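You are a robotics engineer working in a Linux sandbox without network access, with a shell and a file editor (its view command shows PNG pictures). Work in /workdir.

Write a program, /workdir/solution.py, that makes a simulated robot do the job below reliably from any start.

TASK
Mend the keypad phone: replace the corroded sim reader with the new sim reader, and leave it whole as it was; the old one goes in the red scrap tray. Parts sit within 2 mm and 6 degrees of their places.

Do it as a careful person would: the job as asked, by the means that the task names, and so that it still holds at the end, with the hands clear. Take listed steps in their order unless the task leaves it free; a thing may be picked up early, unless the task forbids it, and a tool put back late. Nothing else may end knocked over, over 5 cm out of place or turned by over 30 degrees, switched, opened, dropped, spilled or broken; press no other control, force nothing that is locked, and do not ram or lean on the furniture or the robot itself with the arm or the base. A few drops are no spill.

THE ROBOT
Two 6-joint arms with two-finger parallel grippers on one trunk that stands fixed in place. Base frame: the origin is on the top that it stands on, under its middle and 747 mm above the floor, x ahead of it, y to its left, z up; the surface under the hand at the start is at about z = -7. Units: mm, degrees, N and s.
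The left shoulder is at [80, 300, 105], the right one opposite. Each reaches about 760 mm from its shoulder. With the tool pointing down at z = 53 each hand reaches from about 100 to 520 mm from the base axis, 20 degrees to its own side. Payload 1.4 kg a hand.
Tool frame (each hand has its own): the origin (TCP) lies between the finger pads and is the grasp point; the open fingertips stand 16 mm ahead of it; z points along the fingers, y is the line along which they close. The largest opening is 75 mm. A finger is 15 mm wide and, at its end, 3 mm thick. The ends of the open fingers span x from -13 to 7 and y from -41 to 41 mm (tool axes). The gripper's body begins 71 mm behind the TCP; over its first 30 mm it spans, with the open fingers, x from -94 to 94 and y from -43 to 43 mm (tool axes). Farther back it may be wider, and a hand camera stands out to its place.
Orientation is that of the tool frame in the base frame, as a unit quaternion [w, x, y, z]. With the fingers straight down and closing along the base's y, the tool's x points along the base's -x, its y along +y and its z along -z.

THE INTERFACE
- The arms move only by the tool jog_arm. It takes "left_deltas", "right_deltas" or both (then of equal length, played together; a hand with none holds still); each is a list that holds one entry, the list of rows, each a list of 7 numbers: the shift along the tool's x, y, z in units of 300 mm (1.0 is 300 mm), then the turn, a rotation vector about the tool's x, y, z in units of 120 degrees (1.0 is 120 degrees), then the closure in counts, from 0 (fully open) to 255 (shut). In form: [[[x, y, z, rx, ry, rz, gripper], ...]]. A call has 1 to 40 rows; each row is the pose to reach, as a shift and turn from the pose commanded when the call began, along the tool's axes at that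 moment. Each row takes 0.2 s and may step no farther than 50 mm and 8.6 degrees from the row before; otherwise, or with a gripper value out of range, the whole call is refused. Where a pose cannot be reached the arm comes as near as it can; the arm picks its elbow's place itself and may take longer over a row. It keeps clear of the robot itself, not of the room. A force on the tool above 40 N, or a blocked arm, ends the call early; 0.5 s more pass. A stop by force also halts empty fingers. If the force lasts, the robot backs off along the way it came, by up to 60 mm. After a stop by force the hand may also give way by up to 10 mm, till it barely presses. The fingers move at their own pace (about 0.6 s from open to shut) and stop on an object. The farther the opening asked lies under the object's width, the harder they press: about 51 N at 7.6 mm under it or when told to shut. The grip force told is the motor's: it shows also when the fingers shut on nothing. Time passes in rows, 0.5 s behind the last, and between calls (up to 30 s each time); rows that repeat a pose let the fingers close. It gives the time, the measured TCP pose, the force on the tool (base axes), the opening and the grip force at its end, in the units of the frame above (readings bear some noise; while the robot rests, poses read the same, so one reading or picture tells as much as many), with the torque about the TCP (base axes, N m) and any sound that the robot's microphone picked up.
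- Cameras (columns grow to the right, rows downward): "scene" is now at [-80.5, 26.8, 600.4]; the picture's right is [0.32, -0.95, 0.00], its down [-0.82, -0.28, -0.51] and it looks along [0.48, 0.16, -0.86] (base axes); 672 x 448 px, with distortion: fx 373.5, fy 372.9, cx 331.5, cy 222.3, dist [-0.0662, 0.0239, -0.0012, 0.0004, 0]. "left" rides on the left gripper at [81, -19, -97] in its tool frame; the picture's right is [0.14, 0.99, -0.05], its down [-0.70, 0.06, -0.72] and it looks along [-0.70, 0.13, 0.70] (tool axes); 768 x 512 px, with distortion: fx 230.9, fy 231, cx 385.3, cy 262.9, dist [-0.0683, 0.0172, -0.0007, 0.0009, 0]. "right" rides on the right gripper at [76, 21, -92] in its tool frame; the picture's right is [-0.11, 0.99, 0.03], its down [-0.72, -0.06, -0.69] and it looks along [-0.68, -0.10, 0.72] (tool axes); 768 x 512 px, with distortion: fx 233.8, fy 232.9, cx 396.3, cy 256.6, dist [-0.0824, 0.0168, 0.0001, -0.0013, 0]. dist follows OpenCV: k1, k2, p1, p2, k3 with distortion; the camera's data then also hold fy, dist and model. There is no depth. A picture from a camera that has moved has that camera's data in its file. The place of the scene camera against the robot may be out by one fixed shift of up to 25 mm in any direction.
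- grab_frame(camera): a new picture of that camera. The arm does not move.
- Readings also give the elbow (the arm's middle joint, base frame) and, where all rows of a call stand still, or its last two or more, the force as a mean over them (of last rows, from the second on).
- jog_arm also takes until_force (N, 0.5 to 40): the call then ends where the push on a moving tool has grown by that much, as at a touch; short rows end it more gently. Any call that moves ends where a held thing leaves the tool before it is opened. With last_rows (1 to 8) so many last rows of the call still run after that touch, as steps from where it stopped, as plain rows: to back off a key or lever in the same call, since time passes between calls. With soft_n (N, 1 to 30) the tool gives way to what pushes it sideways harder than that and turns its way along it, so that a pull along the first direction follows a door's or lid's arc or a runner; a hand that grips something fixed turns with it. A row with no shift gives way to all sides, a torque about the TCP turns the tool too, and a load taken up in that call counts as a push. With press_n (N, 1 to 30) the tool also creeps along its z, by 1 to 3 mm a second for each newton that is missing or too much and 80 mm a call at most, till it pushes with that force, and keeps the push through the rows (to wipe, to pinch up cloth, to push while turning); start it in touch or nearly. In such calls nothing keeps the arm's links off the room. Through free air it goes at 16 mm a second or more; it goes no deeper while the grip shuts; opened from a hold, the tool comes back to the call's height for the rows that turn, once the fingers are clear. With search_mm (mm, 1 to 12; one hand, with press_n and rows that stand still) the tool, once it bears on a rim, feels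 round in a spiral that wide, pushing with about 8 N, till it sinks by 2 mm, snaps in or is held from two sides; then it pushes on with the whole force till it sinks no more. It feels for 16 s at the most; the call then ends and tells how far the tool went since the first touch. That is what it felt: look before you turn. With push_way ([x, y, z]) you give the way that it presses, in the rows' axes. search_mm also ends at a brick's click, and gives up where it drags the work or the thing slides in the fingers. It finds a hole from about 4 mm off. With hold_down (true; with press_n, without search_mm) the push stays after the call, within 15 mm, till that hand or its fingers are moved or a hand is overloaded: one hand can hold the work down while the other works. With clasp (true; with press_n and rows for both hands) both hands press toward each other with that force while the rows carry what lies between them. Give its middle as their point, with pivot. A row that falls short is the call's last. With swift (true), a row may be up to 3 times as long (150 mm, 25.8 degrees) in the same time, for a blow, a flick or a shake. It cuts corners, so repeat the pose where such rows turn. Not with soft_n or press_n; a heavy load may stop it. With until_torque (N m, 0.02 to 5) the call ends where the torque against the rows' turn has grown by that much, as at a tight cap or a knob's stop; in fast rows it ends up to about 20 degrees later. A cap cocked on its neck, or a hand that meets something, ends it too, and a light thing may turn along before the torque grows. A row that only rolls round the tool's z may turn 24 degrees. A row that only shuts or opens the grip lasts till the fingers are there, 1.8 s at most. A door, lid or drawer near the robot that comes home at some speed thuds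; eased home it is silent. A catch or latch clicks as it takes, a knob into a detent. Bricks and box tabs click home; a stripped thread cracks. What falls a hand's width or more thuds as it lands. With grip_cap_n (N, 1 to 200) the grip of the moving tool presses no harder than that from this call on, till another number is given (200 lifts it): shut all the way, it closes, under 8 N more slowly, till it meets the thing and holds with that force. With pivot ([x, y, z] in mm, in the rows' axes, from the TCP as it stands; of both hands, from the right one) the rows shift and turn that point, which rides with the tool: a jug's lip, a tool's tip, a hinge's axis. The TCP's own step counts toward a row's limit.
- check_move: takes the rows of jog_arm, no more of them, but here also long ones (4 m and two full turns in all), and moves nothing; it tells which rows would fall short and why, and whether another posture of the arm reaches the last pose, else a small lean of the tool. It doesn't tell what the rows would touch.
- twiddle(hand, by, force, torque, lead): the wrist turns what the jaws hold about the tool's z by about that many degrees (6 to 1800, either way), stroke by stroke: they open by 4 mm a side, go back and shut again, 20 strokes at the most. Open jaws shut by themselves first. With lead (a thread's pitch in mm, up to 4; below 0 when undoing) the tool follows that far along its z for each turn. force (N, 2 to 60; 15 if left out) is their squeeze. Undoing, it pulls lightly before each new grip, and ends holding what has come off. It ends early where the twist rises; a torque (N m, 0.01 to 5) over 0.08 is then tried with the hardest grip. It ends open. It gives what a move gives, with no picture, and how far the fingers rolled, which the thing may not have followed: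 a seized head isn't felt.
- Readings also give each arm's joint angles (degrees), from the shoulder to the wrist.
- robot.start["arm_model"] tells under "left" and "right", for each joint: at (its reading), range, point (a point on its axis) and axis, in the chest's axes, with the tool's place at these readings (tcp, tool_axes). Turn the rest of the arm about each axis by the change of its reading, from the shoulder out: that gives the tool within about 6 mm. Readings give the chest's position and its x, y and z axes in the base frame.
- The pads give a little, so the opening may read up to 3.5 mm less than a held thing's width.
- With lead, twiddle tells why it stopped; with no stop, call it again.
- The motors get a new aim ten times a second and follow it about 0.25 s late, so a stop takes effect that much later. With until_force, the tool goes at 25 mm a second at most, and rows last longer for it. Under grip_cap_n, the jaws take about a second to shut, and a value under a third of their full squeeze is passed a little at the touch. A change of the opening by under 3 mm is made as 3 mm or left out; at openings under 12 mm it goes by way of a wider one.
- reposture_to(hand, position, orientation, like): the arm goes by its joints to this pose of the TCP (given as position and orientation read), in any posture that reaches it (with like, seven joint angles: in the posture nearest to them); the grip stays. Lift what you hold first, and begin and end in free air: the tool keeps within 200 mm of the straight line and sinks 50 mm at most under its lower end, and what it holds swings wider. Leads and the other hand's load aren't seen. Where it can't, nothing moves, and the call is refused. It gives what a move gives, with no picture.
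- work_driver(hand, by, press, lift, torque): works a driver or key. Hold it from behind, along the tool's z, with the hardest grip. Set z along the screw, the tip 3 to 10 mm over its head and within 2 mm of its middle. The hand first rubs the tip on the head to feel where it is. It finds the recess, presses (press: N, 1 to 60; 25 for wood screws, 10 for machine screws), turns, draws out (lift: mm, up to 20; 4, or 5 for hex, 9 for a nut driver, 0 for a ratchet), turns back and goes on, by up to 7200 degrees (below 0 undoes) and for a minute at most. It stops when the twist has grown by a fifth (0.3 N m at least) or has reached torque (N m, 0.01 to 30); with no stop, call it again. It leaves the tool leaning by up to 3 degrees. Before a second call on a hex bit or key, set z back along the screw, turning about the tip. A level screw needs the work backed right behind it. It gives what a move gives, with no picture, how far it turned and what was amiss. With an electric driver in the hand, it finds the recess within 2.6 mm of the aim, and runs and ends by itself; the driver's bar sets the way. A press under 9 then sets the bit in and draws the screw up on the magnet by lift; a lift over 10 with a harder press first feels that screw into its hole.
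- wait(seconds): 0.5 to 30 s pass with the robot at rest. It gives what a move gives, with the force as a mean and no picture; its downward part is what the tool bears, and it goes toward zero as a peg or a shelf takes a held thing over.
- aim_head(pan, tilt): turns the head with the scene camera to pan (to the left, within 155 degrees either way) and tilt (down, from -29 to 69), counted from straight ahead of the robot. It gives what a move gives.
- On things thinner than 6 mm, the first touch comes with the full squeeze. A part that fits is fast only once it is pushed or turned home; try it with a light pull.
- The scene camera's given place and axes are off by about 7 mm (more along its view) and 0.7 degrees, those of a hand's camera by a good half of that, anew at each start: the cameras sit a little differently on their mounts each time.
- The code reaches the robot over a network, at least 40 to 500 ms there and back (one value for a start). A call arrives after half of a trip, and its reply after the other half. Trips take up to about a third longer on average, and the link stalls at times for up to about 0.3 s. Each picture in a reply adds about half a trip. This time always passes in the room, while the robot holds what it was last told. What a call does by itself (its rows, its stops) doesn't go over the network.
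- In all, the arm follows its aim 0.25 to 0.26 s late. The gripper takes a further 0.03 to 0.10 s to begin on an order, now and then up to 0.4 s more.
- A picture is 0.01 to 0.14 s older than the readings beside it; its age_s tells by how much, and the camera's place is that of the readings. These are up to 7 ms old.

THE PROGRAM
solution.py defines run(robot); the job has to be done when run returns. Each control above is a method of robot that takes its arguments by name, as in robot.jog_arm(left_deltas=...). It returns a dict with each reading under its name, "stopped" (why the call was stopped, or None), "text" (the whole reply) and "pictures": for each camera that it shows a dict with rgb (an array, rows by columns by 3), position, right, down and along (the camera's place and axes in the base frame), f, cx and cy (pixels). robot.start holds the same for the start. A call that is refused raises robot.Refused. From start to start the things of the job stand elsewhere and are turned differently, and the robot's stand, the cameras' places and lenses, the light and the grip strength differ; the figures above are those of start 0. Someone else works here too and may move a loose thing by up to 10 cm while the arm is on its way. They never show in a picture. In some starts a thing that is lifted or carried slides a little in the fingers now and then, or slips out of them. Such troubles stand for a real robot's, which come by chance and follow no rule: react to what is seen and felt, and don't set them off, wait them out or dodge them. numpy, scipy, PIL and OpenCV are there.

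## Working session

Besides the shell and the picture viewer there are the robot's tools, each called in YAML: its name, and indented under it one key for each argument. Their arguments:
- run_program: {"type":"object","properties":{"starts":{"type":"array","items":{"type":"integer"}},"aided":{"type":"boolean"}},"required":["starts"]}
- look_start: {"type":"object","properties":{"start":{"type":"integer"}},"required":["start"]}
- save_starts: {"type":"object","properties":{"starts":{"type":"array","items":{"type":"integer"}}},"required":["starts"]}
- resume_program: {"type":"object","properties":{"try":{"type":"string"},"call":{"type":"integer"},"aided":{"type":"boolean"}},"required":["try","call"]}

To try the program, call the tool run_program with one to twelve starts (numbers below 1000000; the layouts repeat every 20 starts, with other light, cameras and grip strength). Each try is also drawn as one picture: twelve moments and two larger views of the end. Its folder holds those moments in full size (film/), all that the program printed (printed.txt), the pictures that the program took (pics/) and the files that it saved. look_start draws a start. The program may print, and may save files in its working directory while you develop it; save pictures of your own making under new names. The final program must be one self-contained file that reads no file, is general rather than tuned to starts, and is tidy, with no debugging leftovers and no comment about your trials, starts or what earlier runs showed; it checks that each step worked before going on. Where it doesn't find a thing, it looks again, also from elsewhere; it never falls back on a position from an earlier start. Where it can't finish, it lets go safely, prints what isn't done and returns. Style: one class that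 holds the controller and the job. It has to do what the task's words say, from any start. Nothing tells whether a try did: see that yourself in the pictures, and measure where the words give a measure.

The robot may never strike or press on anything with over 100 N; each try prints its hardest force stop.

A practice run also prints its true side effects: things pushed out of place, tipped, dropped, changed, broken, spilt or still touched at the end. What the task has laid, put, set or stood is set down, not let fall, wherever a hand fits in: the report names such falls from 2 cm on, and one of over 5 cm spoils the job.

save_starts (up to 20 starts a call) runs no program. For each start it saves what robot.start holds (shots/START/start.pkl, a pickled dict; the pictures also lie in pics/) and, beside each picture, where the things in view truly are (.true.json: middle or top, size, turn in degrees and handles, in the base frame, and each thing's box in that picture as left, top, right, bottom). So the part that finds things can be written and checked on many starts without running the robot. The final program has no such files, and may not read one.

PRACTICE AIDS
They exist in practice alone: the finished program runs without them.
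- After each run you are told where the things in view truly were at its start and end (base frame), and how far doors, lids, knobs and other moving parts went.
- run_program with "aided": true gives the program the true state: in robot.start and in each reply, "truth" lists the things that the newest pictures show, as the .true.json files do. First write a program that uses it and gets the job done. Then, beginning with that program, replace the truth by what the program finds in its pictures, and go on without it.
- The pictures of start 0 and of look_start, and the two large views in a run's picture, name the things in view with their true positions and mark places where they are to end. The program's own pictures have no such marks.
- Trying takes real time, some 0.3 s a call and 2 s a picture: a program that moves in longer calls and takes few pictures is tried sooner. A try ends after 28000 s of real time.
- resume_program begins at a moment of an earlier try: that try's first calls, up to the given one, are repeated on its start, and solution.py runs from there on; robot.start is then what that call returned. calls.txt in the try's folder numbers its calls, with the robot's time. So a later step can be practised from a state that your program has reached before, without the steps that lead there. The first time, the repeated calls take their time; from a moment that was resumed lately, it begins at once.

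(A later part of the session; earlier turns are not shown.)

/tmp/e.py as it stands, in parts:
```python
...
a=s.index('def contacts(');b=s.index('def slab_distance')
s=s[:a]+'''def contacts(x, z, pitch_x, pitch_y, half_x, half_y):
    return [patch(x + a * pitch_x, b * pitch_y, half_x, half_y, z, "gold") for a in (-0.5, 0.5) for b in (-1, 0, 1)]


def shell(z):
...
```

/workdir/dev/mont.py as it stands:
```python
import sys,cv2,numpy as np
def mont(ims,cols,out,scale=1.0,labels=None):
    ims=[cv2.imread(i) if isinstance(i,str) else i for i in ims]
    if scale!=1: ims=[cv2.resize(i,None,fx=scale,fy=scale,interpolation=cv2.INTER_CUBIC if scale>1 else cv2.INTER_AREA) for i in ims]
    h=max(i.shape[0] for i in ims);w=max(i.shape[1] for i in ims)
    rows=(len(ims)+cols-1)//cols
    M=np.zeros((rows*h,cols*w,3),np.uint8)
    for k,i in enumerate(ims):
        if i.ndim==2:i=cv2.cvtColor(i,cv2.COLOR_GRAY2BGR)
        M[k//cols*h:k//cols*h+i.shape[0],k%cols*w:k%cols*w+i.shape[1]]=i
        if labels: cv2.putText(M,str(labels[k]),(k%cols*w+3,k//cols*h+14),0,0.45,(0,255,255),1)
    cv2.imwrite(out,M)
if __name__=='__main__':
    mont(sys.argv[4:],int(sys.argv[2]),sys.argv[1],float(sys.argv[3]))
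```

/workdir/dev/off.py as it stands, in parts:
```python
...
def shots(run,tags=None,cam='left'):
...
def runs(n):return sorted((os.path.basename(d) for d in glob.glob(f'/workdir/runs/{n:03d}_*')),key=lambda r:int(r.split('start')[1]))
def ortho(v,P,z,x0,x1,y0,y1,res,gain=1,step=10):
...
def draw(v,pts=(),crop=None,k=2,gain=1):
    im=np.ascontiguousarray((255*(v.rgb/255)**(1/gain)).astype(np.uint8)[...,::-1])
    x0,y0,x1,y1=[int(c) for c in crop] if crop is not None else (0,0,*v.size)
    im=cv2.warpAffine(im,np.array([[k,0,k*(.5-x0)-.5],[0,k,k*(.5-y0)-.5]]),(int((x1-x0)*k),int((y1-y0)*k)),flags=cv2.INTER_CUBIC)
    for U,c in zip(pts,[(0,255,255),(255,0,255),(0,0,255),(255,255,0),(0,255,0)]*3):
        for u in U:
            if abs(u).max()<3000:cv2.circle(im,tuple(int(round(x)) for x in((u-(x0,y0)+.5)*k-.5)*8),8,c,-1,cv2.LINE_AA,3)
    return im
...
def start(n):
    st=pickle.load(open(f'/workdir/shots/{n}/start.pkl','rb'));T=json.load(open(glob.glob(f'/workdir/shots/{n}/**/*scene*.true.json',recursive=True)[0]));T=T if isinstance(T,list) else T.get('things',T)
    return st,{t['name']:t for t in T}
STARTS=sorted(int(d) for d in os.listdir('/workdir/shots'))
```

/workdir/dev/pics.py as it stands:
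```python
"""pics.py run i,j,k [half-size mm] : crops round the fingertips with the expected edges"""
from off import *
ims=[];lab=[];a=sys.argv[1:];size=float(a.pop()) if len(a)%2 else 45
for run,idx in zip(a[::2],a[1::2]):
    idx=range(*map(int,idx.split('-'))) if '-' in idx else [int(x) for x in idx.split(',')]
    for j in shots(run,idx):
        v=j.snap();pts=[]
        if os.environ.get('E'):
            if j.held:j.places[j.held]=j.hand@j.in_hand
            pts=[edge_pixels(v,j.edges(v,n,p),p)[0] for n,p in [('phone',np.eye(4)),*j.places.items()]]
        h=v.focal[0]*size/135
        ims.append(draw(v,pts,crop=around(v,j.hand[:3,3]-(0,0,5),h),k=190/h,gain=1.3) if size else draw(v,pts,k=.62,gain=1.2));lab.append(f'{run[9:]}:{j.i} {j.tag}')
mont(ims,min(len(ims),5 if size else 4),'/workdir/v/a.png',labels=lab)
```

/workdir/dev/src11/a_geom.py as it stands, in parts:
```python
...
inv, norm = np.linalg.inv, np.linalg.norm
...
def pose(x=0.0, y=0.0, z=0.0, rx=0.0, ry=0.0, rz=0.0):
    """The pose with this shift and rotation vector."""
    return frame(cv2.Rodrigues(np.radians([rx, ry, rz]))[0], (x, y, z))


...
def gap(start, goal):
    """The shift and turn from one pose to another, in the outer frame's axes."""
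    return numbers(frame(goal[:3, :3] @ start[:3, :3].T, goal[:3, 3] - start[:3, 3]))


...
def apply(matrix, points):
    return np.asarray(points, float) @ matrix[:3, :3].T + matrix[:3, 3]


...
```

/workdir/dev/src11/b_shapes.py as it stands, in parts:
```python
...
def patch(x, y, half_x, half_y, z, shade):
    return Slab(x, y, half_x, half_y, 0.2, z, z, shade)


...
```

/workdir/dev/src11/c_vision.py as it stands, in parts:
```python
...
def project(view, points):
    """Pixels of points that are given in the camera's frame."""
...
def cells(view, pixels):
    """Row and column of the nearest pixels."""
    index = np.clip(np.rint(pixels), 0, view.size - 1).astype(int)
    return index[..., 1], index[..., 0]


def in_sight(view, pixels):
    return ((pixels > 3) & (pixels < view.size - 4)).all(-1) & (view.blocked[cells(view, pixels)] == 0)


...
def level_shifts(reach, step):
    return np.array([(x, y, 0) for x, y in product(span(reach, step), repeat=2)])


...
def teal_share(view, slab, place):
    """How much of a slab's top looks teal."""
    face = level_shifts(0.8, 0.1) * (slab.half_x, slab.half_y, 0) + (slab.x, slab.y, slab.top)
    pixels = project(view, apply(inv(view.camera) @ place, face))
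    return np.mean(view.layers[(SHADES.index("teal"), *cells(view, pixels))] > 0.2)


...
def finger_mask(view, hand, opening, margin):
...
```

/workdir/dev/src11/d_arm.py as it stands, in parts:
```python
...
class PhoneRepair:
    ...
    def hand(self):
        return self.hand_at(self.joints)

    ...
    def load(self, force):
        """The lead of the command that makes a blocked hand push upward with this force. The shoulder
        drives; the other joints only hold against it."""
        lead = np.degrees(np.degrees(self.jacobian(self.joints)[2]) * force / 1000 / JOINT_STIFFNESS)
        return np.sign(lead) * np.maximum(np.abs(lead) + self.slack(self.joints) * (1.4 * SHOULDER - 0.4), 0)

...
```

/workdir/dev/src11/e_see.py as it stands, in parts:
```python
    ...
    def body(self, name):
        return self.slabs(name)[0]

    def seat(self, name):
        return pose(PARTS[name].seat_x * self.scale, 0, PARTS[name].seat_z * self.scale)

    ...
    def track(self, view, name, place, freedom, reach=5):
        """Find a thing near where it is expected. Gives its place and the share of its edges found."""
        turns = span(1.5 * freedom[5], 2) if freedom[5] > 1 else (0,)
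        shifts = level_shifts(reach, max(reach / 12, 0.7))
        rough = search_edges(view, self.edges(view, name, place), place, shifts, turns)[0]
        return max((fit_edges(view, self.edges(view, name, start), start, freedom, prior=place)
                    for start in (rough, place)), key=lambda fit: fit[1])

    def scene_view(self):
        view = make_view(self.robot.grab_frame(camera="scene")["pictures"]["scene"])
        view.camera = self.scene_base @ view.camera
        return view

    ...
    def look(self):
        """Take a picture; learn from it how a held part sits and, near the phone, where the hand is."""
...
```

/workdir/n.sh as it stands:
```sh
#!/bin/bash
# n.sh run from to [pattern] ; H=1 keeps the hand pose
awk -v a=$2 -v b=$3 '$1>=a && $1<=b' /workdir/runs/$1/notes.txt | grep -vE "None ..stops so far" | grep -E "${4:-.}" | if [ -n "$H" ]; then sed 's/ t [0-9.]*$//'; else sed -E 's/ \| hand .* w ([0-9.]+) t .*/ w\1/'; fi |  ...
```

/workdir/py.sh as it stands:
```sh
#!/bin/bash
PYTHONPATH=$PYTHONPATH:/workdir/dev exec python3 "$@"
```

```bash
cd /workdir && cat > dev/mv.py <<'E'
"""mv.py N : when did furniture move (aided runs)"""
from off import *
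for run in runs(int(sys.argv[1])):
    log=pickle.load(open(f'runs/{run}/log.pkl','rb'));last={}
    for i,(tag,r) in enumerate(log):
        for t in r.get('truth') or []:
            n=t['name']
            if n in('leaflet','red scrap tray','spares rest') or (n=='new sim reader' and not any('new reader'==pickle.loads(x['state'])['held'] for _,x in log[1:i+1] if 'state' in x)):
                c=np.r_[t['centre'],t['yaw']]
                if n in last and norm(c-last[n][1])>1.5:print(run,last[n][0],'->',i,tag,n,last[n][1],c)
                last[n]=(i,c)
E
./py.sh dev/mv.py 11; for r in 6 13; do echo == $r; H=1 ./n.sh 011_start$r 0 400 | grep -vE '^[0-9]+ (held|phone|phone\?|fingers|press|servo|hold|grip) ' | sed 's/ F \[.*//'; done
```

```text
011_start9 147 -> 148 shift/pick/approach/find/view_from_above/travel/glide red scrap tray [ 359. -227.    9.  -72.] [ 328. -164.    9.  -64.]
011_start13 129 -> 130 shift/pick/approach/find/view_from_above/travel/glide leaflet [439. 115. 122. -68.] [487. 136. 122. -71.]
== 6
6 slack [0.42 0.34 0.76 0.55 0.61 0.82] [-0.07 -0.16 -0.13 0.05 -0.06 -0.18] | hand [264.31 223.41 100.00 -0.68 1.65 0.14]
11 cal 0.87 [0.76 -20.23 -6.56 -1.20 -1.10 -1.97] | hand [-9.56 0.39 107.08 -0.30 -14.36 -0.06]
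14 cal 0.80 [-1.33 -2.25 1.05 -0.64 0.04 0.11] | hand [-34.33 40.26 76.25 -0.06 -0.11 -24.59]
17 cal 0.80 [-0.87 3.44 -1.53 -0.32 0.51 0.19] | hand [-35.95 -34.10 72.27 -0.05 -0.07 24.79]
20 cal 0.85 [2.98 -1.11 1.41 0.74 -1.13 -0.37] | hand [-24.65 -0.48 71.24 -14.97 -0.06 -0.09]
23 cal 0.87 [-4.63 0.73 -2.07 -0.35 1.49 0.32] | hand [-25.55 0.77 69.76 9.80 -0.01 -0.15]
26 cal 0.44 [13.48 0.32 0.79 -0.08 -0.60 -0.08] | hand [-4.41 0.34 58.46 0.04 -0.21 -0.03]
26 kin [6.23 12.00 0.04 -0.14 -0.02 0.03 -0.25 0.66 -0.84 1.80 1.33 1.52 -2.69] 0.60 | hand [-4.41 0.34 58.46 0.04 -0.21 -0.03]
30 see cover 0.70 0.70 0.97 [-0.01 -0.02 37.56 -0.12 -0.20 -0.05] [-0.01 -0.02 -0.00 -0.12 -0.20 -0.05] | hand [-0.54 0.58 52.19 0.19 0.21 -0.24]
34 scale 97.31 96.16 | hand [-0.58 -0.22 31.06 0.03 0.25 0.02]
40 ! shift/pick/pull None ['heard: pop']
40 pulled 15 | hand [2.64 -0.81 37.73 -0.80 -1.26 0.21]
49 parked [-130.59 -95.34 13.14 2.22 0.93 -0.44] | hand [-130.13 -94.95 5.55 2.21 1.23 -0.38]
52 see cover 0.99 0.99 0.91 [-130.73 -95.04 11.43 -0.10 0.24 -0.36] [-0.14 0.30 -1.71 -2.33 -0.68 0.08] | hand [-130.47 -94.02 24.76 2.54 1.36 -0.38]
56 see battery 0.69 0.69 0.06 [-12.87 0.01 34.94 0.30 0.07 0.05] [-0.08 0.01 -0.30 0.30 0.07 0.05] | hand [-12.33 0.63 49.02 0.27 -0.23 0.00]
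67 ! shift/pick/pull None ['heard: pop']
67 pulled 12 | hand [-10.87 -1.45 36.35 -0.72 -0.98 0.12]
77 parked [-109.85 -175.27 3.95 1.60 0.08 -0.05] | hand [-109.11 -175.08 -0.55 1.42 0.02 -0.23]
80 see battery 0.83 0.83 0.06 [-110.61 -175.55 4.16 0.17 1.10 -0.25] [-0.76 -0.28 0.21 -1.44 1.03 -0.18] | hand [-110.13 -170.57 15.99 2.33 0.18 -0.33]
84 see old reader 0.87 0.87 0.43 [-12.97 0.09 29.88 -0.08 -0.20 -0.09] [0.01 0.09 -0.03 -0.08 -0.20 -0.09] | hand [-11.32 -0.07 43.82 -0.08 -0.64 0.30]
92 top old reader 0.38 [0.66 -0.38 0.38 0.14 0.44 -0.33] | hand [-12.32 -0.29 30.26 0.06 0.24 -0.42]
102 rails [-1.99 0.92 -2.20 0.86 2.10 -0.31] | hand [-14.95 1.01 27.67 0.79 1.90 -0.40]
108 pulled 12 | hand [-11.76 -2.59 32.20 -0.39 0.79 -0.37]
115 tray [11.78 -189.92 0.00 0.00 0.00 0.00] [17.88 -194.02 0.00 0.00 0.00 0.00] | hand [8.38 -181.83 46.42 -0.09 -0.08 -2.08]
122 scrapped | hand [4.24 -176.95 3.46 2.23 1.78 -2.10]
126 recognise old reader [0.97 0.97 0.66 0.00 0.00 0.00] [5.37 -177.34 5.32 -0.59 -0.40 -1.88] | hand [2.39 -173.18 43.54 3.43 2.44 -2.19]
132 recognise new reader [0.74 0.46 0.46 0.42 0.37 0.00] [-30.12 -5.78 41.49 1.19 2.42 0.89] | hand [-88.24 -20.50 62.14 0.10 -0.23 -0.48]
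136 see new reader 0.68 0.00 0.20 [-24.04 -1.73 40.28 0.56 0.60 -0.05] [6.08 4.05 -1.22 -0.63 -1.81 -0.94] | hand [-29.43 -3.90 53.32 0.30 0.14 0.80]
140 recognise new reader [0.66 0.50 0.45 0.44 0.43 0.42] [-24.47 -1.44 39.70 0.45 -0.81 0.16] | hand [-45.09 -4.68 61.24 -0.13 -0.00 -0.04]
144 recognise new reader [0.94 0.94 0.94 0.29 0.26 0.22] [-5.04 187.73 20.25 0.00 1.82 -11.70] | hand [-15.38 188.65 60.32 -0.05 0.33 -0.21]
148 see new reader 0.96 0.96 0.00 [-3.95 190.16 18.05 0.24 0.54 -11.80] [1.09 2.43 -2.20 0.10 -1.29 -0.10] | hand [-3.41 188.54 34.23 -0.15 -0.33 -11.04]
157 top new reader 0.07 [-0.66 -0.34 0.07 -0.60 0.01 0.09] | hand [-4.66 189.95 18.12 -0.36 0.62 -11.70]
174 entry new reader [0.74 -0.39 4.17 -0.40 -0.64 -0.37] | hand [-13.09 -0.24 31.57 -0.81 -0.71 0.24]
178 sunk new reader [0.24 0.11 -0.22 0.28 0.11 -0.03] | hand [-13.91 0.17 27.53 -0.09 0.78 0.25]
181 pressed new reader False [0.03 0.07 0.03 0.32 0.35 0.00] | hand [-13.89 0.19 27.49 -0.05 0.88 0.26]
187 see new reader 0.93 0.93 0.00 [-13.00 0.19 29.84 0.27 0.24 0.76] [-0.06 0.12 -0.10 -0.05 -0.11 0.76] | hand [-11.63 -0.82 43.83 -0.33 -0.05 0.07]
205 see new reader 0.94 0.94 0.00 [-13.01 0.22 29.74 0.08 0.31 0.51] [-0.00 0.02 -0.10 -0.19 0.07 -0.25] | hand [-12.96 0.91 43.16 0.04 0.24 0.83]
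212 top new reader 0.54 [0.76 -0.46 0.54 -0.09 -0.18 0.07] | hand [-12.24 -0.24 30.27 -0.01 0.13 0.58]
213 fitted new reader False 0.62 [-0.42 0.16 0.37 0.08 0.31 0.51] | hand [-8.71 -1.81 37.16 -1.11 -2.22 0.67]
217 see battery 0.83 0.83 0.06 [-109.99 -175.12 4.99 0.21 1.18 -0.15] [0.62 0.43 0.83 0.04 0.08 0.09] | hand [-108.26 -174.26 18.36 0.08 -0.03 -0.46]
226 top battery -0.11 [-0.85 0.47 -0.11 -0.16 -1.08 0.30] | hand [-110.84 -174.65 4.91 0.05 0.10 0.14]
242 entry battery [1.07 -0.53 5.91 -0.80 -0.52 0.01] | hand [-10.69 -0.51 37.28 -0.51 -1.47 -0.36]
247 sunk battery [-0.22 0.19 0.81 -0.18 0.90 -0.36] | hand [-12.54 0.34 32.46 0.53 0.49 -0.35]
250 ! shift/fit/press None ['heard: snap']
252 pressed battery True [-0.09 0.01 -0.17 0.22 -0.01 -0.09] | hand [-12.25 0.10 31.42 0.57 0.91 -0.27]
258 see battery 0.66 0.66 0.06 [-12.88 -0.01 34.89 0.31 0.30 -0.10] [0.00 -0.02 -0.18 0.09 0.31 -0.01] | hand [-12.74 1.30 47.67 0.09 0.26 0.15]
258 fitted battery True 0.46 [-0.09 -0.01 -0.35 0.31 0.30 -0.10] | hand [-12.74 1.30 47.67 0.09 0.26 0.15]
262 see cover 0.96 0.96 0.95 [-129.97 -95.12 11.37 -0.02 0.03 -0.35] [0.76 -0.09 -0.06 0.08 -0.21 0.01] | hand [-129.51 -94.11 26.23 -0.14 0.07 -0.66]
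270 top cover 0.59 [1.31 0.90 0.59 0.02 0.24 0.21] | hand [-128.65 -94.23 11.96 0.00 0.28 -0.14]
301 entry cover [1.19 -1.64 5.96 -0.72 -1.15 -0.47] | hand [1.57 -1.58 36.23 -0.40 -2.11 -0.59]
306 sunk cover [-0.19 0.04 1.15 0.33 0.66 -0.51] | hand [0.10 0.22 31.36 0.59 -0.35 -0.55]
310 ! shift/fit/press None ['heard: snap']
312 pressed cover True [-0.05 -0.02 0.13 0.15 -0.13 -0.38] | hand [0.23 0.16 30.27 0.57 -0.06 -0.42]
318 see cover 0.75 0.75 0.97 [0.09 0.00 36.88 0.10 -0.33 -0.31] [0.14 0.02 -0.37 -0.05 -0.20 0.07] | hand [0.93 0.91 50.40 0.07 0.05 -0.46]
318 fitted cover True 0.47 [0.09 0.00 -0.24 0.10 -0.33 -0.31] | hand [0.93 0.91 50.40 0.07 0.05 -0.46]
== 13
6 slack [0.50 0.41 0.92 0.55 0.80 0.63] [-0.13 -0.14 -0.04 -0.14 -0.14 -0.18] | hand [263.43 372.50 99.73 -1.28 0.93 0.11]
11 cal 0.86 [-14.56 -10.48 9.22 0.41 1.82 0.28] | hand [-9.79 -0.40 104.77 -0.08 -14.25 0.01]
14 cal 0.82 [-2.20 1.82 0.75 0.00 -0.01 -0.44] | hand [-34.24 41.37 74.08 0.18 -0.05 -25.09]
17 cal 0.52 [0.93 -4.08 2.52 5.91 0.12 0.46] | hand [-35.59 -33.03 71.54 0.23 -0.05 24.96]
20 cal 0.82 [-0.48 -3.05 -0.16 0.08 0.52 0.20] | hand [-24.80 1.44 68.89 -15.04 -0.37 0.02]
23 cal 0.92 [1.37 1.22 0.79 0.26 -0.30 0.18] | hand [-24.15 0.01 69.13 9.92 -0.44 -0.04]
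26 cal 0.90 [0.42 -2.00 0.01 -0.47 0.13 -0.01] | hand [-4.74 1.38 57.50 0.19 -0.12 -0.01]
26 kin [2.51 15.61 -6.96 0.28 -0.40 0.13 -0.21 0.09 -1.03 -0.68 0.76 -0.52 3.85] 0.74 | hand [-5.30 2.91 57.50 0.66 -0.25 -0.00]
30 see cover 0.86 0.86 0.99 [-0.03 0.02 40.18 0.06 -0.06 -0.08] [-0.03 0.02 0.09 0.06 -0.06 -0.08] | hand [-1.11 2.60 53.70 0.28 -0.19 -0.03]
35 scale 103.85 103.63 | hand [-0.82 0.01 33.22 0.06 0.10 0.02]
40 ! shift/pick/pull None ['heard: pop']
40 pulled 12 | hand [0.28 -1.83 38.91 -1.53 -1.13 -0.02]
47 parked [-147.87 -257.62 15.57 0.75 -0.57 -0.06] | hand [-148.57 -257.39 8.59 0.80 -0.33 0.00]
50 see cover 0.96 0.96 0.97 [-148.09 -257.69 15.54 -0.48 0.47 -0.01] [-0.22 -0.08 -0.03 -1.23 1.04 0.06] | hand [-148.67 -256.66 25.88 1.53 -0.34 0.01]
54 see battery 0.84 0.84 0.07 [-13.79 0.08 37.66 0.20 -0.16 0.22] [-0.01 0.08 -0.32 0.20 -0.16 0.22] | hand [-12.55 2.05 50.14 0.41 -0.38 0.07]
65 ! shift/pick/pull None ['heard: pop']
67 pulled 12 | hand [-12.79 -1.92 38.21 -1.69 -1.32 0.31]
75 parked [-98.71 -94.71 5.67 2.58 0.31 0.61] | hand [-98.04 -94.44 1.58 2.13 -0.48 0.80]
78 see battery 0.89 0.89 0.06 [-99.26 -94.33 4.80 0.01 1.03 0.54] [-0.54 0.38 -0.87 -2.57 0.71 -0.05] | hand [-98.37 -94.32 18.42 2.12 -0.44 0.88]
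82 see old reader 0.93 0.93 0.49 [-14.12 0.06 32.21 -0.02 -0.23 0.24] [-0.12 0.06 -0.03 -0.02 -0.23 0.24] | hand [-13.20 1.88 44.62 0.02 -0.41 0.10]
90 top old reader 0.15 [-1.35 -1.23 0.15 -0.26 0.15 -0.38] | hand [-15.46 -1.18 32.35 -0.29 -0.08 -0.14]
102 rails [-1.82 0.98 -2.51 1.13 1.16 -0.31] | hand [-15.93 1.03 29.68 1.10 0.94 -0.06]
108 pulled 12 | hand [-14.25 -3.74 34.72 -0.70 0.12 -0.19]
115 tray [4.00 -191.00 0.00 0.00 0.00 0.00] [11.00 -191.00 0.00 0.00 0.00 0.00] | hand [3.46 -182.15 46.47 -0.14 -0.39 -13.63]
121 scrapped | hand [0.56 -177.38 4.70 2.17 0.72 -13.78]
125 recognise old reader [0.97 0.97 0.68 0.00 0.00 0.00] [0.88 -177.52 7.28 -1.15 -0.38 -14.20] | hand [-1.28 -172.22 43.35 3.09 1.08 -13.95]
131 recognise new reader [0.27 0.23 0.19 0.00 0.00 0.00] [340.80 -162.59 32.67 1.30 2.01 73.63] | hand [177.68 -166.13 64.79 -0.00 0.54 -0.24]
134 recognise new reader [0.39 0.37 0.37 0.32 0.29 0.00] [65.22 -47.54 51.03 -6.88 -0.14 1.72] | hand [137.27 -156.39 59.56 0.32 -0.01 34.83]
137 recognise new reader [0.25 0.23 0.21 0.00 0.00 0.00] [33.48 -227.91 10.46 1.40 -2.90 0.70] | hand [49.10 -187.54 62.59 -0.20 -0.19 -0.21]
140 recognise new reader [0.35 0.33 0.00 0.00 0.00 0.00] [-114.35 -90.64 13.02 6.14 6.74 -89.07] | hand [-39.51 -163.76 60.47 0.20 0.15 -0.05]
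143 recognise new reader [0.41 0.27 0.00 0.00 0.00 0.00] [-63.10 -8.39 38.36 1.07 -2.25 -0.19] | hand [0.28 -9.05 60.52 -0.03 -0.33 -0.11]
146 recognise new reader [0.32 0.30 0.00 0.00 0.00 0.00] [-130.10 -178.81 28.59 1.56 5.71 -91.19] | hand [-122.97 -319.90 62.08 -0.06 0.18 0.01]
149 recognise new reader [0.99 0.99 0.99 0.37 0.37 0.30] [113.20 192.08 21.20 1.69 -1.84 29.21] | hand [94.12 160.63 61.73 0.41 0.06 -35.11]
153 see new reader 1.00 1.00 0.00 [114.15 192.34 19.09 1.31 -0.33 28.49] [0.95 0.26 -2.11 -0.73 1.37 -0.71] | hand [112.75 193.09 34.60 0.16 -0.04 28.73]
161 top new reader 0.75 [-0.67 -0.03 0.75 -1.32 0.76 0.15] | hand [113.58 191.97 19.83 -0.17 0.08 28.64]
178 entry new reader [0.85 -1.11 4.96 0.43 -0.01 -0.55] | hand [-13.87 -0.97 35.09 0.24 0.71 -0.32]
182 sunk new reader [-0.25 0.37 0.48 1.69 0.96 -0.71] | hand [-14.98 0.63 30.47 1.63 1.83 -0.31]
185 pressed new reader False [-0.26 0.31 0.44 1.82 0.52 -0.69] | hand [-14.93 0.57 30.42 1.66 1.84 -0.32]
191 see new reader 0.88 0.88 0.00 [-14.33 0.02 32.49 1.16 0.39 -0.04] [-0.08 -0.29 -0.18 -0.66 -0.14 0.65] | hand [-13.58 2.04 46.04 0.25 -0.16 -0.91]
210 see new reader 0.94 0.94 0.00 [-14.33 0.06 32.28 0.75 0.37 -0.24] [0.00 0.04 -0.21 -0.41 -0.01 -0.20] | hand [-13.72 0.25 45.91 0.07 -0.21 -0.05]
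216 top new reader -0.02 [-0.65 1.02 -0.02 -0.61 -0.46 -0.58] | hand [-14.98 1.09 32.28 0.13 -0.08 -0.82]
217 fitted new reader False 0.39 [-0.32 0.07 0.03 0.75 0.37 -0.24] | hand [-11.91 -1.35 38.68 -1.90 -1.88 -0.63]
221 see battery 0.08 0.03 0.00 [-102.00 -98.50 1.26 -0.24 0.71 2.69] [-2.75 -4.17 -3.54 -0.23 -0.32 2.15] | hand [-98.22 -90.85 16.34 0.45 -0.22 0.38]
226 recognise battery [0.89 0.89 0.60 0.58 0.35 0.00] [-114.15 -161.79 6.13 -0.42 1.51 -3.99] | hand [-113.52 -93.28 62.28 -0.12 -0.31 0.24]
230 see battery 0.91 0.91 0.06 [-115.02 -162.36 6.81 0.06 1.65 -3.56] [-0.87 -0.57 0.68 0.48 0.13 0.42] | hand [-113.11 -159.25 17.92 0.39 -0.22 -3.56]
239 top battery 0.20 [0.91 0.16 0.20 -0.44 -2.00 0.13] | hand [-114.10 -162.26 6.98 -0.44 -0.34 -3.42]
255 entry battery [0.75 -1.51 6.63 -0.69 -0.03 0.25] | hand [-12.17 -1.26 40.75 -0.51 -2.24 0.45]
261 sunk battery [-0.31 0.30 0.98 1.01 0.69 0.59] | hand [-13.84 0.35 35.44 1.02 -0.51 0.49]
265 ! shift/fit/press None ['heard: snap']
267 pressed battery True [-0.02 0.26 -0.30 0.75 -0.37 0.52] | hand [-13.57 0.18 34.28 1.19 -0.33 0.44]
273 see battery 0.88 0.88 0.07 [-13.61 0.15 37.46 0.48 -0.15 0.52] [0.19 -0.11 -0.23 -0.27 0.22 0.00] | hand [-13.13 1.11 51.04 0.27 -0.12 0.39]
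273 fitted battery True 0.74 [0.18 0.15 -0.52 0.48 -0.15 0.52] | hand [-13.13 1.11 51.04 0.27 -0.12 0.39]
277 see cover 0.97 0.97 0.98 [-147.87 -257.00 15.45 -0.48 0.51 0.03] [0.22 0.69 -0.09 -0.01 0.04 0.03] | hand [-147.41 -255.11 26.93 0.56 0.13 -0.12]
284 top cover 0.22 [-0.83 0.60 0.22 0.45 -0.73 0.09] | hand [-148.69 -256.40 15.68 -0.04 -0.22 0.12]
317 entry cover [0.35 -1.33 6.78 -1.13 -1.11 -0.01] | hand [1.00 -1.22 41.09 -0.66 -2.12 0.04]
323 sunk cover [-0.24 -0.09 0.90 0.58 0.32 -0.06] | hand [0.23 0.14 35.42 1.02 -0.67 -0.01]
327 ! shift/fit/press None ['heard: snap']
329 pressed cover True [-0.06 -0.08 0.00 0.41 -0.25 -0.01] | hand [0.47 0.25 34.17 1.30 -0.42 -0.02]
335 see cover 0.84 0.84 0.99 [-0.05 0.06 40.03 0.03 -0.10 0.06] [0.02 0.14 0.02 -0.38 0.14 0.07] | hand [-0.33 1.75 52.60 0.24 -0.26 -0.29]
335 fitted cover True 0.14 [-0.05 0.06 0.03 0.03 -0.10 0.06] | hand [-0.33 1.75 52.60 0.24 -0.26 -0.29]
```

View /workdir/runs/011_start13/film.png

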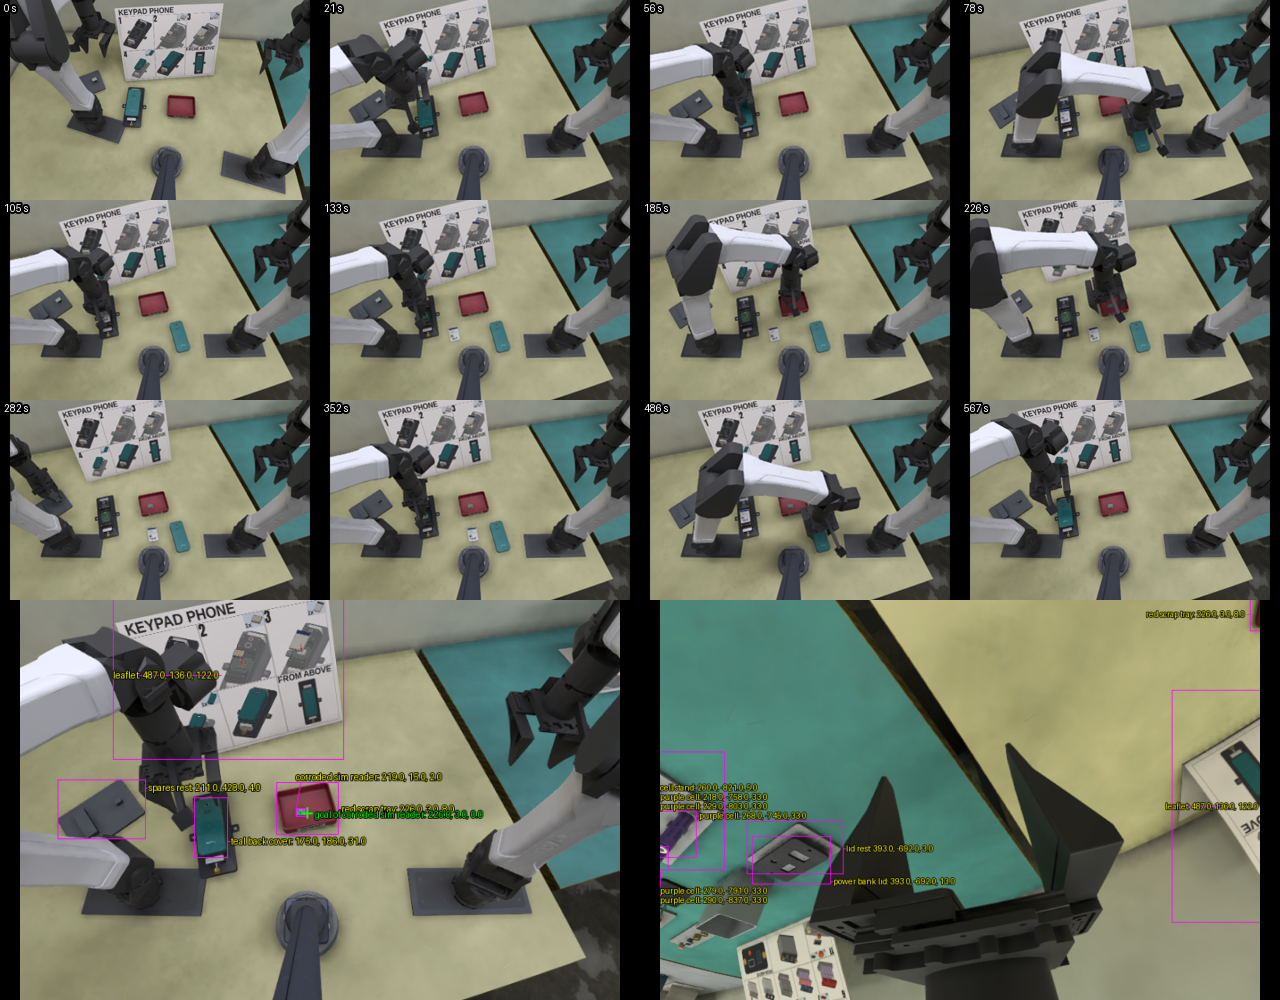

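```bash
cd /workdir; cat > dev/t8.py <<'E'
from off import *
ims=[];lab=[]
for run in runs(11):
    J=shots(run)
    for name,cond in (('old reader',lambda j:j.tag.endswith('see/look') and 'old reader' in j.places and norm(gap(j.hand,j.places['old reader'])[:3])<20 and norm(j.places['battery'][:2,3])>50),
                      ('old reader',lambda j:j.tag.endswith('scrap/look') and not j.held),
                      ('new reader',lambda j:j.tag.endswith('pick/approach/see/look') and 'new reader' in j.places and norm(j.places['new reader'][:2,3])>60),
                      ('new reader',lambda j:j.tag.endswith('fit/approach/see/look')),
                      ('seat',lambda j:j.held=='old reader' and j.tag.endswith('pick/look')),
                      ('seat',lambda j:j.tag.endswith('find/look') and norm(j.hand[:2,3])<100 and 'new reader' not in j.places)):
        c=[j for j in J if cond(j)]
        if not c:ims.append(np.zeros((252,252,3),np.uint8));lab.append('');continue
        j=c[0];v=j.look()
        p=j.seat('old reader') if name=='seat' else j.track(v,name,j.places[name],(5,5,3,2,2,5),9)[0]
        ims.append(ortho(v,p,0,-14,14,-14,14,9,step=0));lab.append(f'{run[9:]}:{j.i} {name} {teal_share(v,j.body("old reader"),p):.2f}')
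mont(ims,6,'/workdir/v/a.png',labels=lab)
E
./py.sh dev/t8.py
```

```text
(no output)
```

View /workdir/v/a.png

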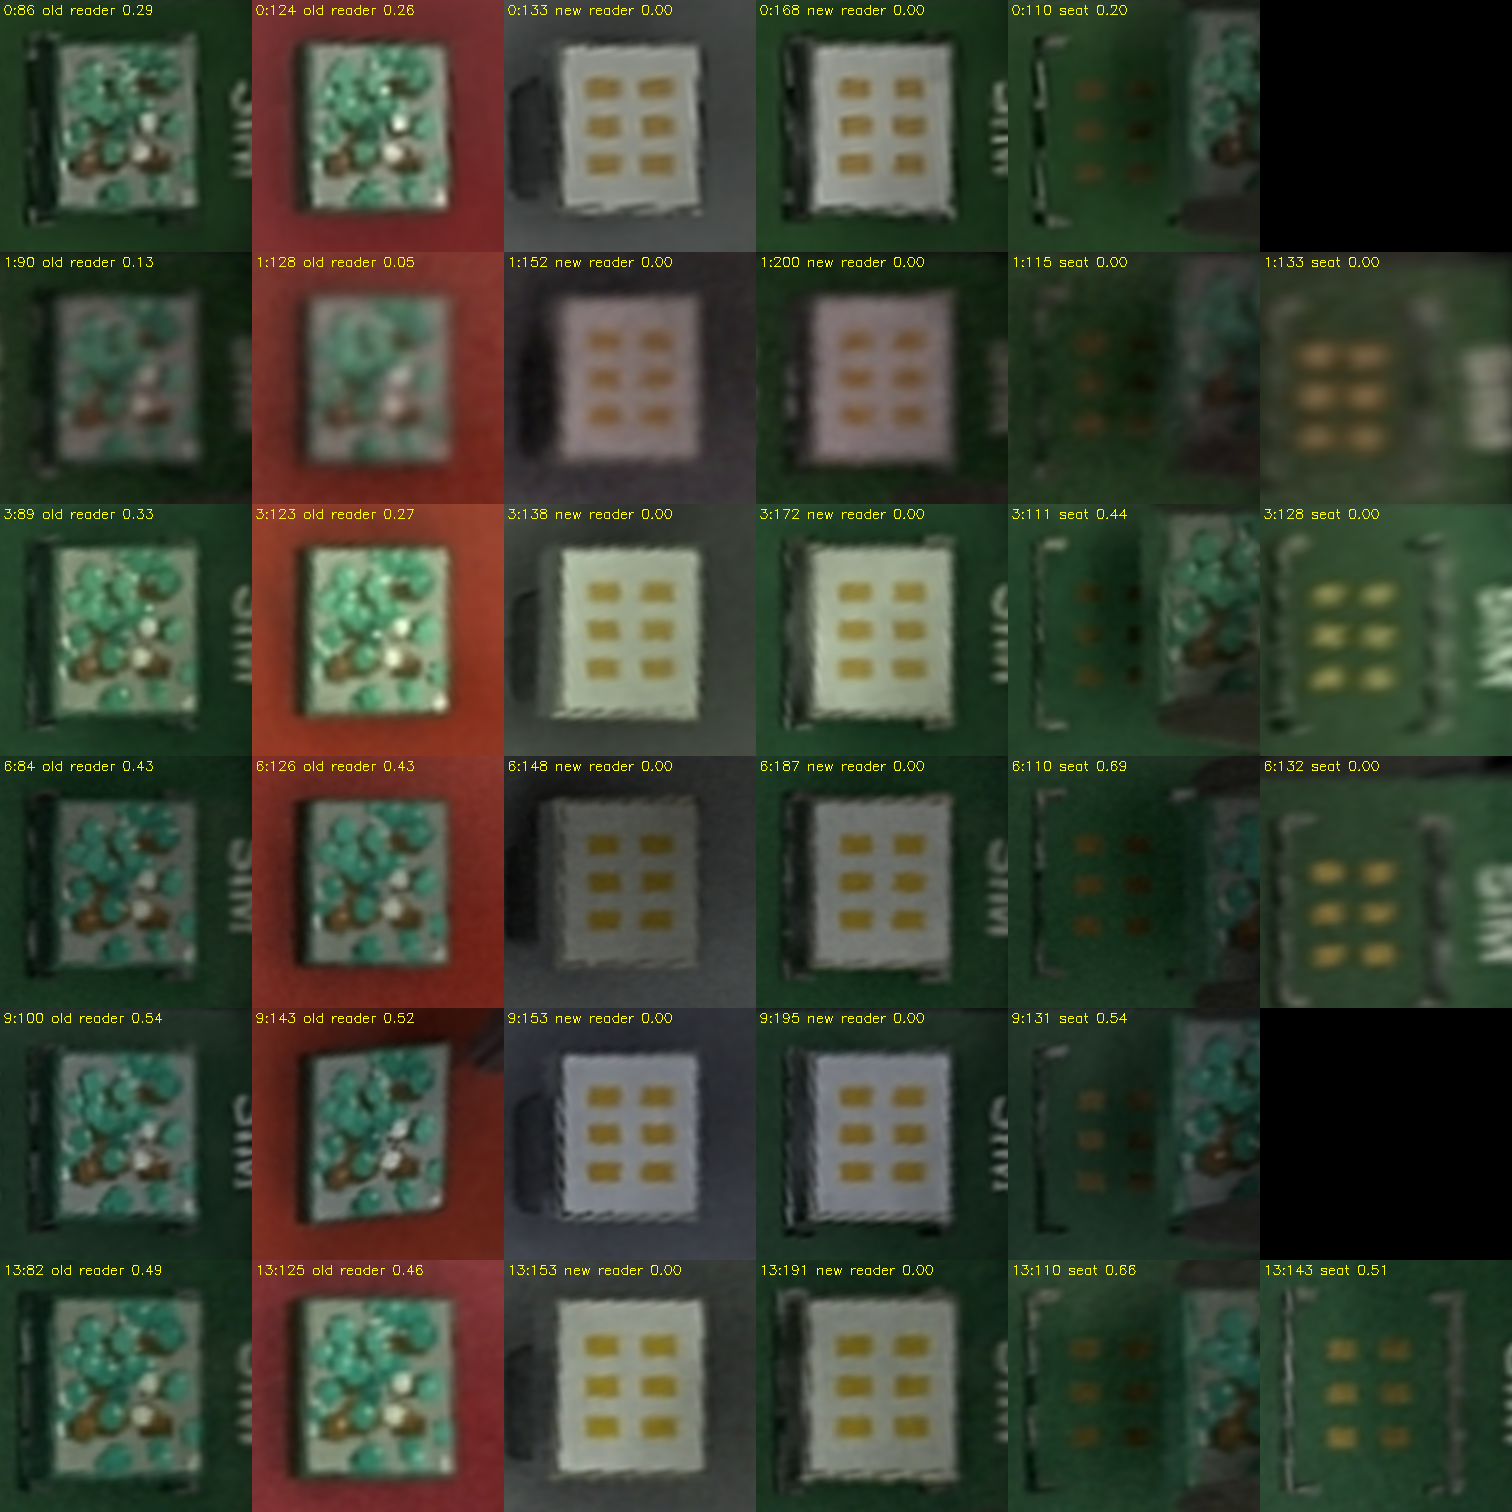

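```bash
cd /workdir && cat > dev/t9.py <<'E'
from off import *
def col(v,P,slab):
    face=level_shifts(0.6,0.1)*(slab.half_x,slab.half_y,0)+(slab.x,slab.y,slab.top)
    px=project(v,apply(inv(v.camera)@P,face));ok=in_sight(v,px);c=np.median(v.rgb[cells(v,px[ok])],axis=0);return np.r_[c/c.mean(),c.mean()]
for run in runs(11):
    J=shots(run);print(run)
    for j in J:
        if j.tag.endswith('see/look') and norm(j.hand[:2,3])<30 and j.i<100:
            v=j.look();m=finger_mask(v,j.hand,j.opening,0);m=cv2.erode(m,np.ones((9,9)));f=np.median(v.rgb[m>0],axis=0)
            print(j.i,'jaw',col(v,np.eye(4),patch(-62.2*j.scale,0,4.8,15.8,24.6*j.scale,0)),'batt',col(v,j.seat('battery'),j.body('battery')),'finger',f/f.mean(),f.mean())
E
./py.sh dev/t9.py
cat > dev/t10.py <<'E'
from off import *
ims=[];lab=[]
for run in runs(11):
    for j in shots(run,'spots','scene')[:1]:
        v=j.scene_view();ims.append(draw(v,k=1));lab.append(run)
mont(ims,3,'/workdir/v/a.png',labels=lab)
E
./py.sh dev/t10.py
```

```text
011_start0
30 jaw [  0.98   1.02   1.   231.33] batt [ 0.51  1.3   1.19 74.  ] finger [1.06 1.06 0.88] 38.666668
60 jaw [  0.99   1.02   1.   204.  ] batt [  1.03   1.03   0.94 124.33] finger [1.07 1.04 0.9 ] 35.666668
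86 jaw [  0.98   1.02   0.99 208.33] batt [ 0.8   1.35  0.85 41.33] finger [1.05 1.05 0.89] 38.0
011_start1
30 jaw [  1.04   0.97   1.   221.67] batt [ 0.54  1.23  1.23 55.33] finger [1.16 0.97 0.88] 32.0
57 jaw [  1.04   0.96   0.99 227.33] batt [  1.09   0.96   0.95 121.33] finger [1.15 0.97 0.88] 33.0
90 jaw [  1.05   0.96   0.99 237.33] batt [ 0.95  1.21  0.84 38.  ] finger [1.17 0.96 0.87] 34.333332
011_start3
30 jaw [  1.     1.01   0.99 252.33] batt [ 0.45  1.33  1.23 83.  ] finger [1.07 1.09 0.84] 45.0
62 jaw [  0.99   1.06   0.95 235.67] batt [  1.03   1.07   0.89 145.33] finger [1.07 1.09 0.84] 44.0
89 jaw [  1.     1.06   0.95 240.67] batt [ 0.8   1.34  0.86 46.33] finger [1.07 1.09 0.85] 46.0
011_start6
30 jaw [  1.01   1.01   0.98 249.67] batt [ 0.56  1.27  1.17 75.33] finger [1.07 1.04 0.89] 39.333332
56 jaw [  1.     1.02   0.98 224.33] batt [  1.03   1.03   0.94 116.  ] finger [1.05 1.05 0.91] 35.333332
84 jaw [  1.     1.02   0.97 236.  ] batt [ 0.81  1.33  0.87 34.67] finger [1.06 1.04 0.9 ] 37.666668
011_start9
27 jaw [  0.98   1.     1.02 249.  ] batt [ 0.4   1.3   1.3  74.67] finger [1.03 1.01 0.96] 38.666668
69 jaw [  0.96   0.99   1.05 230.67] batt [  0.99   1.01   1.01 118.33] finger [1.02 1.02 0.96] 34.333332
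011_start13
30 jaw [  1.     1.03   0.97 232.33] batt [ 0.44  1.35  1.21 74.33] finger [1.04 1.07 0.89] 39.333332
54 jaw [  1.     1.03   0.96 215.67] batt [  1.03   1.05   0.93 132.67] finger [1.06 1.06 0.89] 40.666668
82 jaw [  1.     1.04   0.96 220.  ] batt [ 0.78  1.32  0.89 37.  ] finger [1.06 1.06 0.87] 42.333332
```

View /workdir/v/a.png

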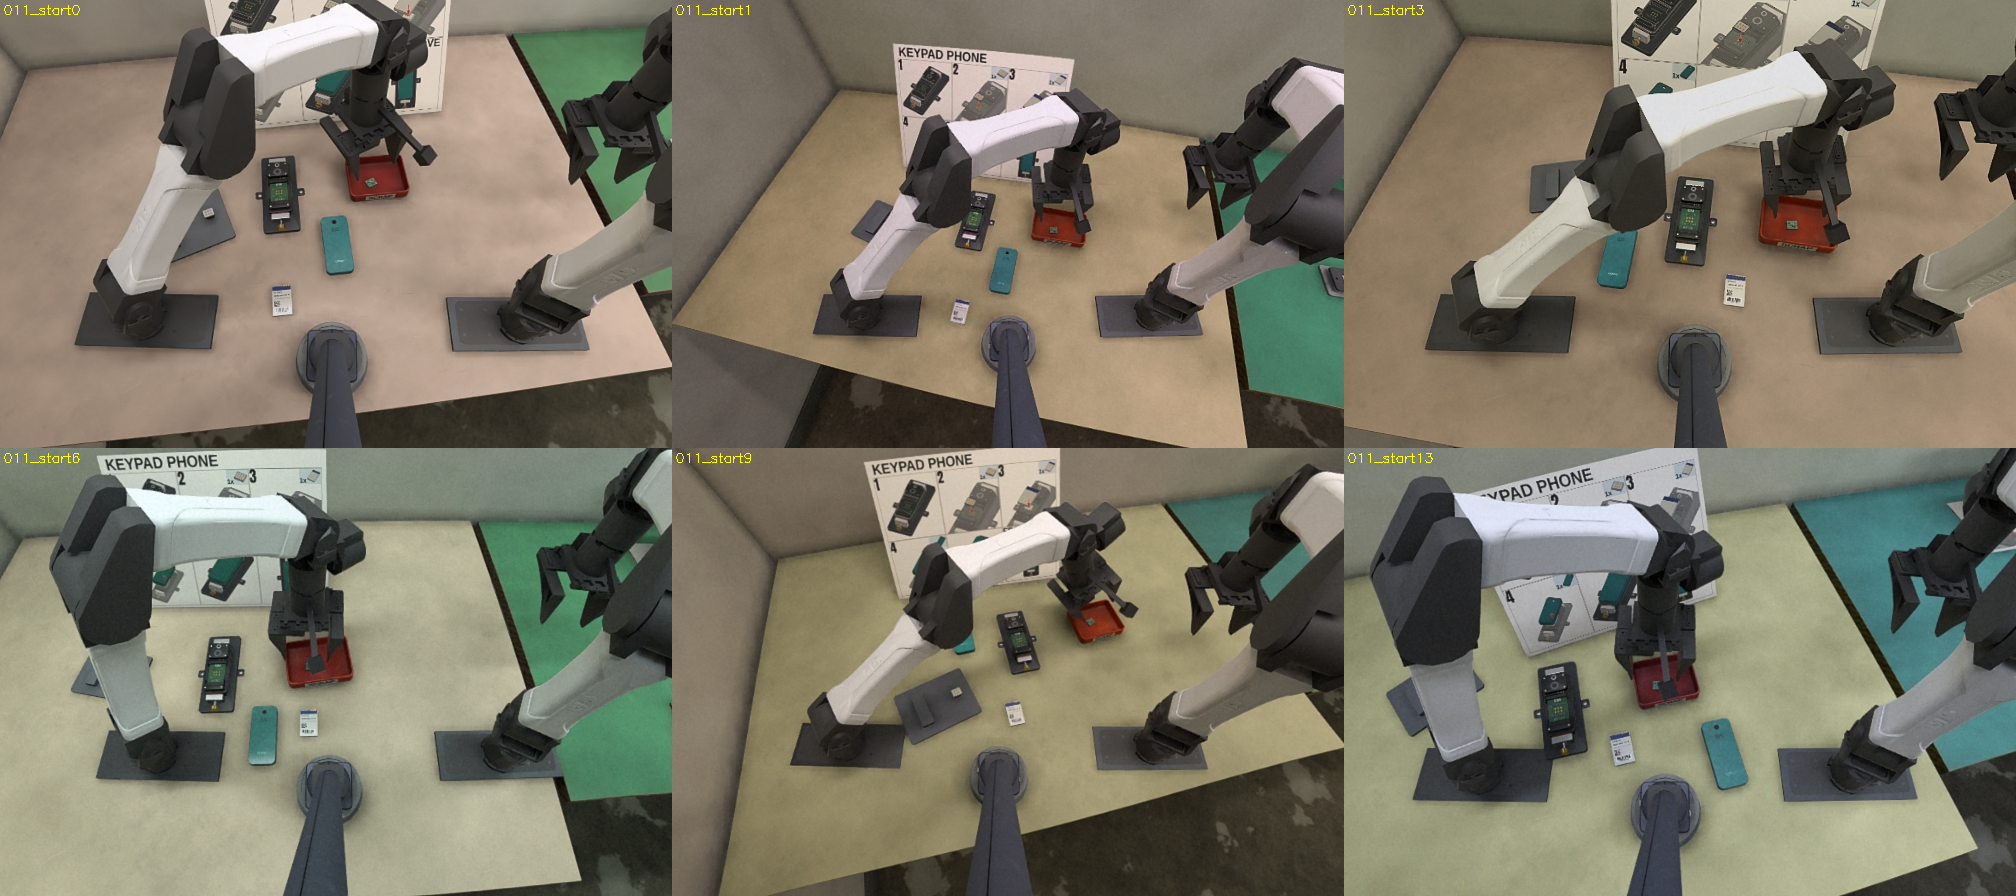

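```bash
cd /workdir && cat > dev/t11.py <<'E'
from off import *
for n in STARTS:
    st,T=start(n)
    for f in glob.glob(f'/workdir/shots/{n}/**/*.true.json',recursive=True):
        X=json.load(open(f));X=X if isinstance(X,list) else X.get('things',X)
        for t in X:T.setdefault(t['name'],t)
    c=T['teal back cover'];P=inv(pose(*c['centre'][:2],0,rz=c['yaw']+90))
    g=lambda k:np.round(np.r_[apply(P,T[k]['centre'])[:2],(T[k]['yaw']-c['yaw'])]).astype(int) if k in T else None
    print(n,'spare',g('new sim reader'),'rest',g('spares rest'),'leaf',g('leaflet'),T['leaflet']['size'],'tray',g('red scrap tray'),'shoulder',apply(P,(50,300,0))[:2].round(),'pole',apply(P,(0,0,0))[:2].round(), round(st['pictures']['left']['f']))
print(T['spares rest'])
E
./py.sh dev/t11.py; ./py.sh dev/pics.py 011_start13 131,134,137,149 011_start1 133,148 011_start3 128,134 0
```

```text
0 spare [-36 130  18] rest [-51 174  18] leaf [ 272 -130    1] [455.0, 209.0, 287.0] tray [   9 -187    0] shoulder [-227.  228.] pole [-313.  -63.] 231
1 spare [-74 158 -14] rest [-63 205 -14] leaf [228  35   2] [413.0, 189.0, 261.0] tray [  13 -202    1] shoulder [-284.  170.] pole [-275. -134.] 236
2 spare [ 26 137 -20] rest [ 41 178 -20] leaf [267  50 -11] [396.0, 182.0, 250.0] tray [  11 -193   15] shoulder [-278.  278.] pole [-333.  -21.] 301
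3 spare [ 56 187  16] rest [ 43 229  16] leaf [271 -50   1] [443.0, 203.0, 280.0] tray [  11 -185   -2] shoulder [-226.  267.] pole [-239.  -36.] 272
4 spare [-78 181  33] rest [-103  220   33] leaf [222 116   1] [401.0, 184.0, 253.0] tray [  -3 -179    0] shoulder [-346.  131.] pole [-239. -154.] 297
5 spare [-26 148  34] rest [-50 183  34] leaf [208  57  11] [391.0, 179.0, 247.0] tray [   9 -191   -5] shoulder [-205.  353.] pole [-312.   68.] 245
6 spare None rest [  5 225 -12] leaf [255  -8  -2] [419.0, 192.0, 265.0] tray [  12 -192    7] shoulder [-169.   92.] pole [-229. -206.] 427
7 spare [-121  153  -24] rest [-103  194  -24] leaf [ 241 -135    9] [395.0, 181.0, 250.0] tray [  12 -182   -7] shoulder [-271.  266.] pole [-321.  -34.] 273
8 spare [-48 116  26] rest [-69 160  26] leaf [215  38 -11] [400.0, 183.0, 252.0] tray [ -40 -102  -98] shoulder [-199.  356.] pole [-295.   68.] 262
9 spare [-103  156   15] rest [-116  201   15] leaf [276  47  -2] [420.0, 192.0, 265.0] tray [  11 -194    5] shoulder [-172.  389.] pole [-288.  108.] 267
10 spare [-108  137  -33] rest [-82 178 -33] leaf [199 -61  -5] [427.0, 196.0, 270.0] tray [   4 -180    1] shoulder [-191.  373.] pole [-302.   90.] 261
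12 spare [ -8 151 -16] rest [  4 192 -16] leaf [273 -13  -4] [391.0, 179.0, 247.0] tray [  13 -187   13] shoulder [-176.  356.] pole [-297.   77.] 287
13 spare [115 187  28] rest [ 93 226  28] leaf [ 239 -133    8] [399.0, 183.0, 252.0] tray [   5 -190   -1] shoulder [-94. 141.] pole [-215. -138.] 298
14 spare [-115  168   18] rest [-129  210   18] leaf [229  60 -14] [410.0, 188.0, 259.0] tray [   8 -182    7] shoulder [-335.  263.] pole [-338.  -41.] 272
15 spare [-114  159  -20] rest [-97 201 -20] leaf [284 -84  -6] [431.0, 198.0, 272.0] tray [  -3 -220  -11] shoulder [-162.  382.] pole [-284.  103.] 260
16 spare None rest [-89 224 -18] leaf [ 250 -106   -5] [450.0, 206.0, 284.0] tray [  12 -196   -3] shoulder [-252.  113.] pole [-307. -186.] 291
17 spare [ 53 169  12] rest [ 44 211  12] leaf [250  71   2] [444.0, 204.0, 281.0] tray [  16 -184  -10] shoulder [-184.  179.] pole [-197. -125.] 278
18 spare [-112  105   16] rest [-123  145   16] leaf [258 -96   5] [446.0, 205.0, 282.0] tray [   8 -181   -2] shoulder [-274.  225.] pole [-266.  -79.] 260
19 spare [ 79 105   5] rest [ 76 149   5] leaf [292  11  -4] [454.0, 208.0, 287.0] tray [  14 -188   -4] shoulder [-198.  259.] pole [-269.  -36.] 254
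{'name': 'spares rest', 'centre': [331.0, 209.0, -1.0], 'size': [149.0, 111.0, 16.0], 'yaw': -81.0, 'tilt': 0, 'foot_top_z': [-9.0, 7.0], 'box': [211, 180, 268, 225]}
```

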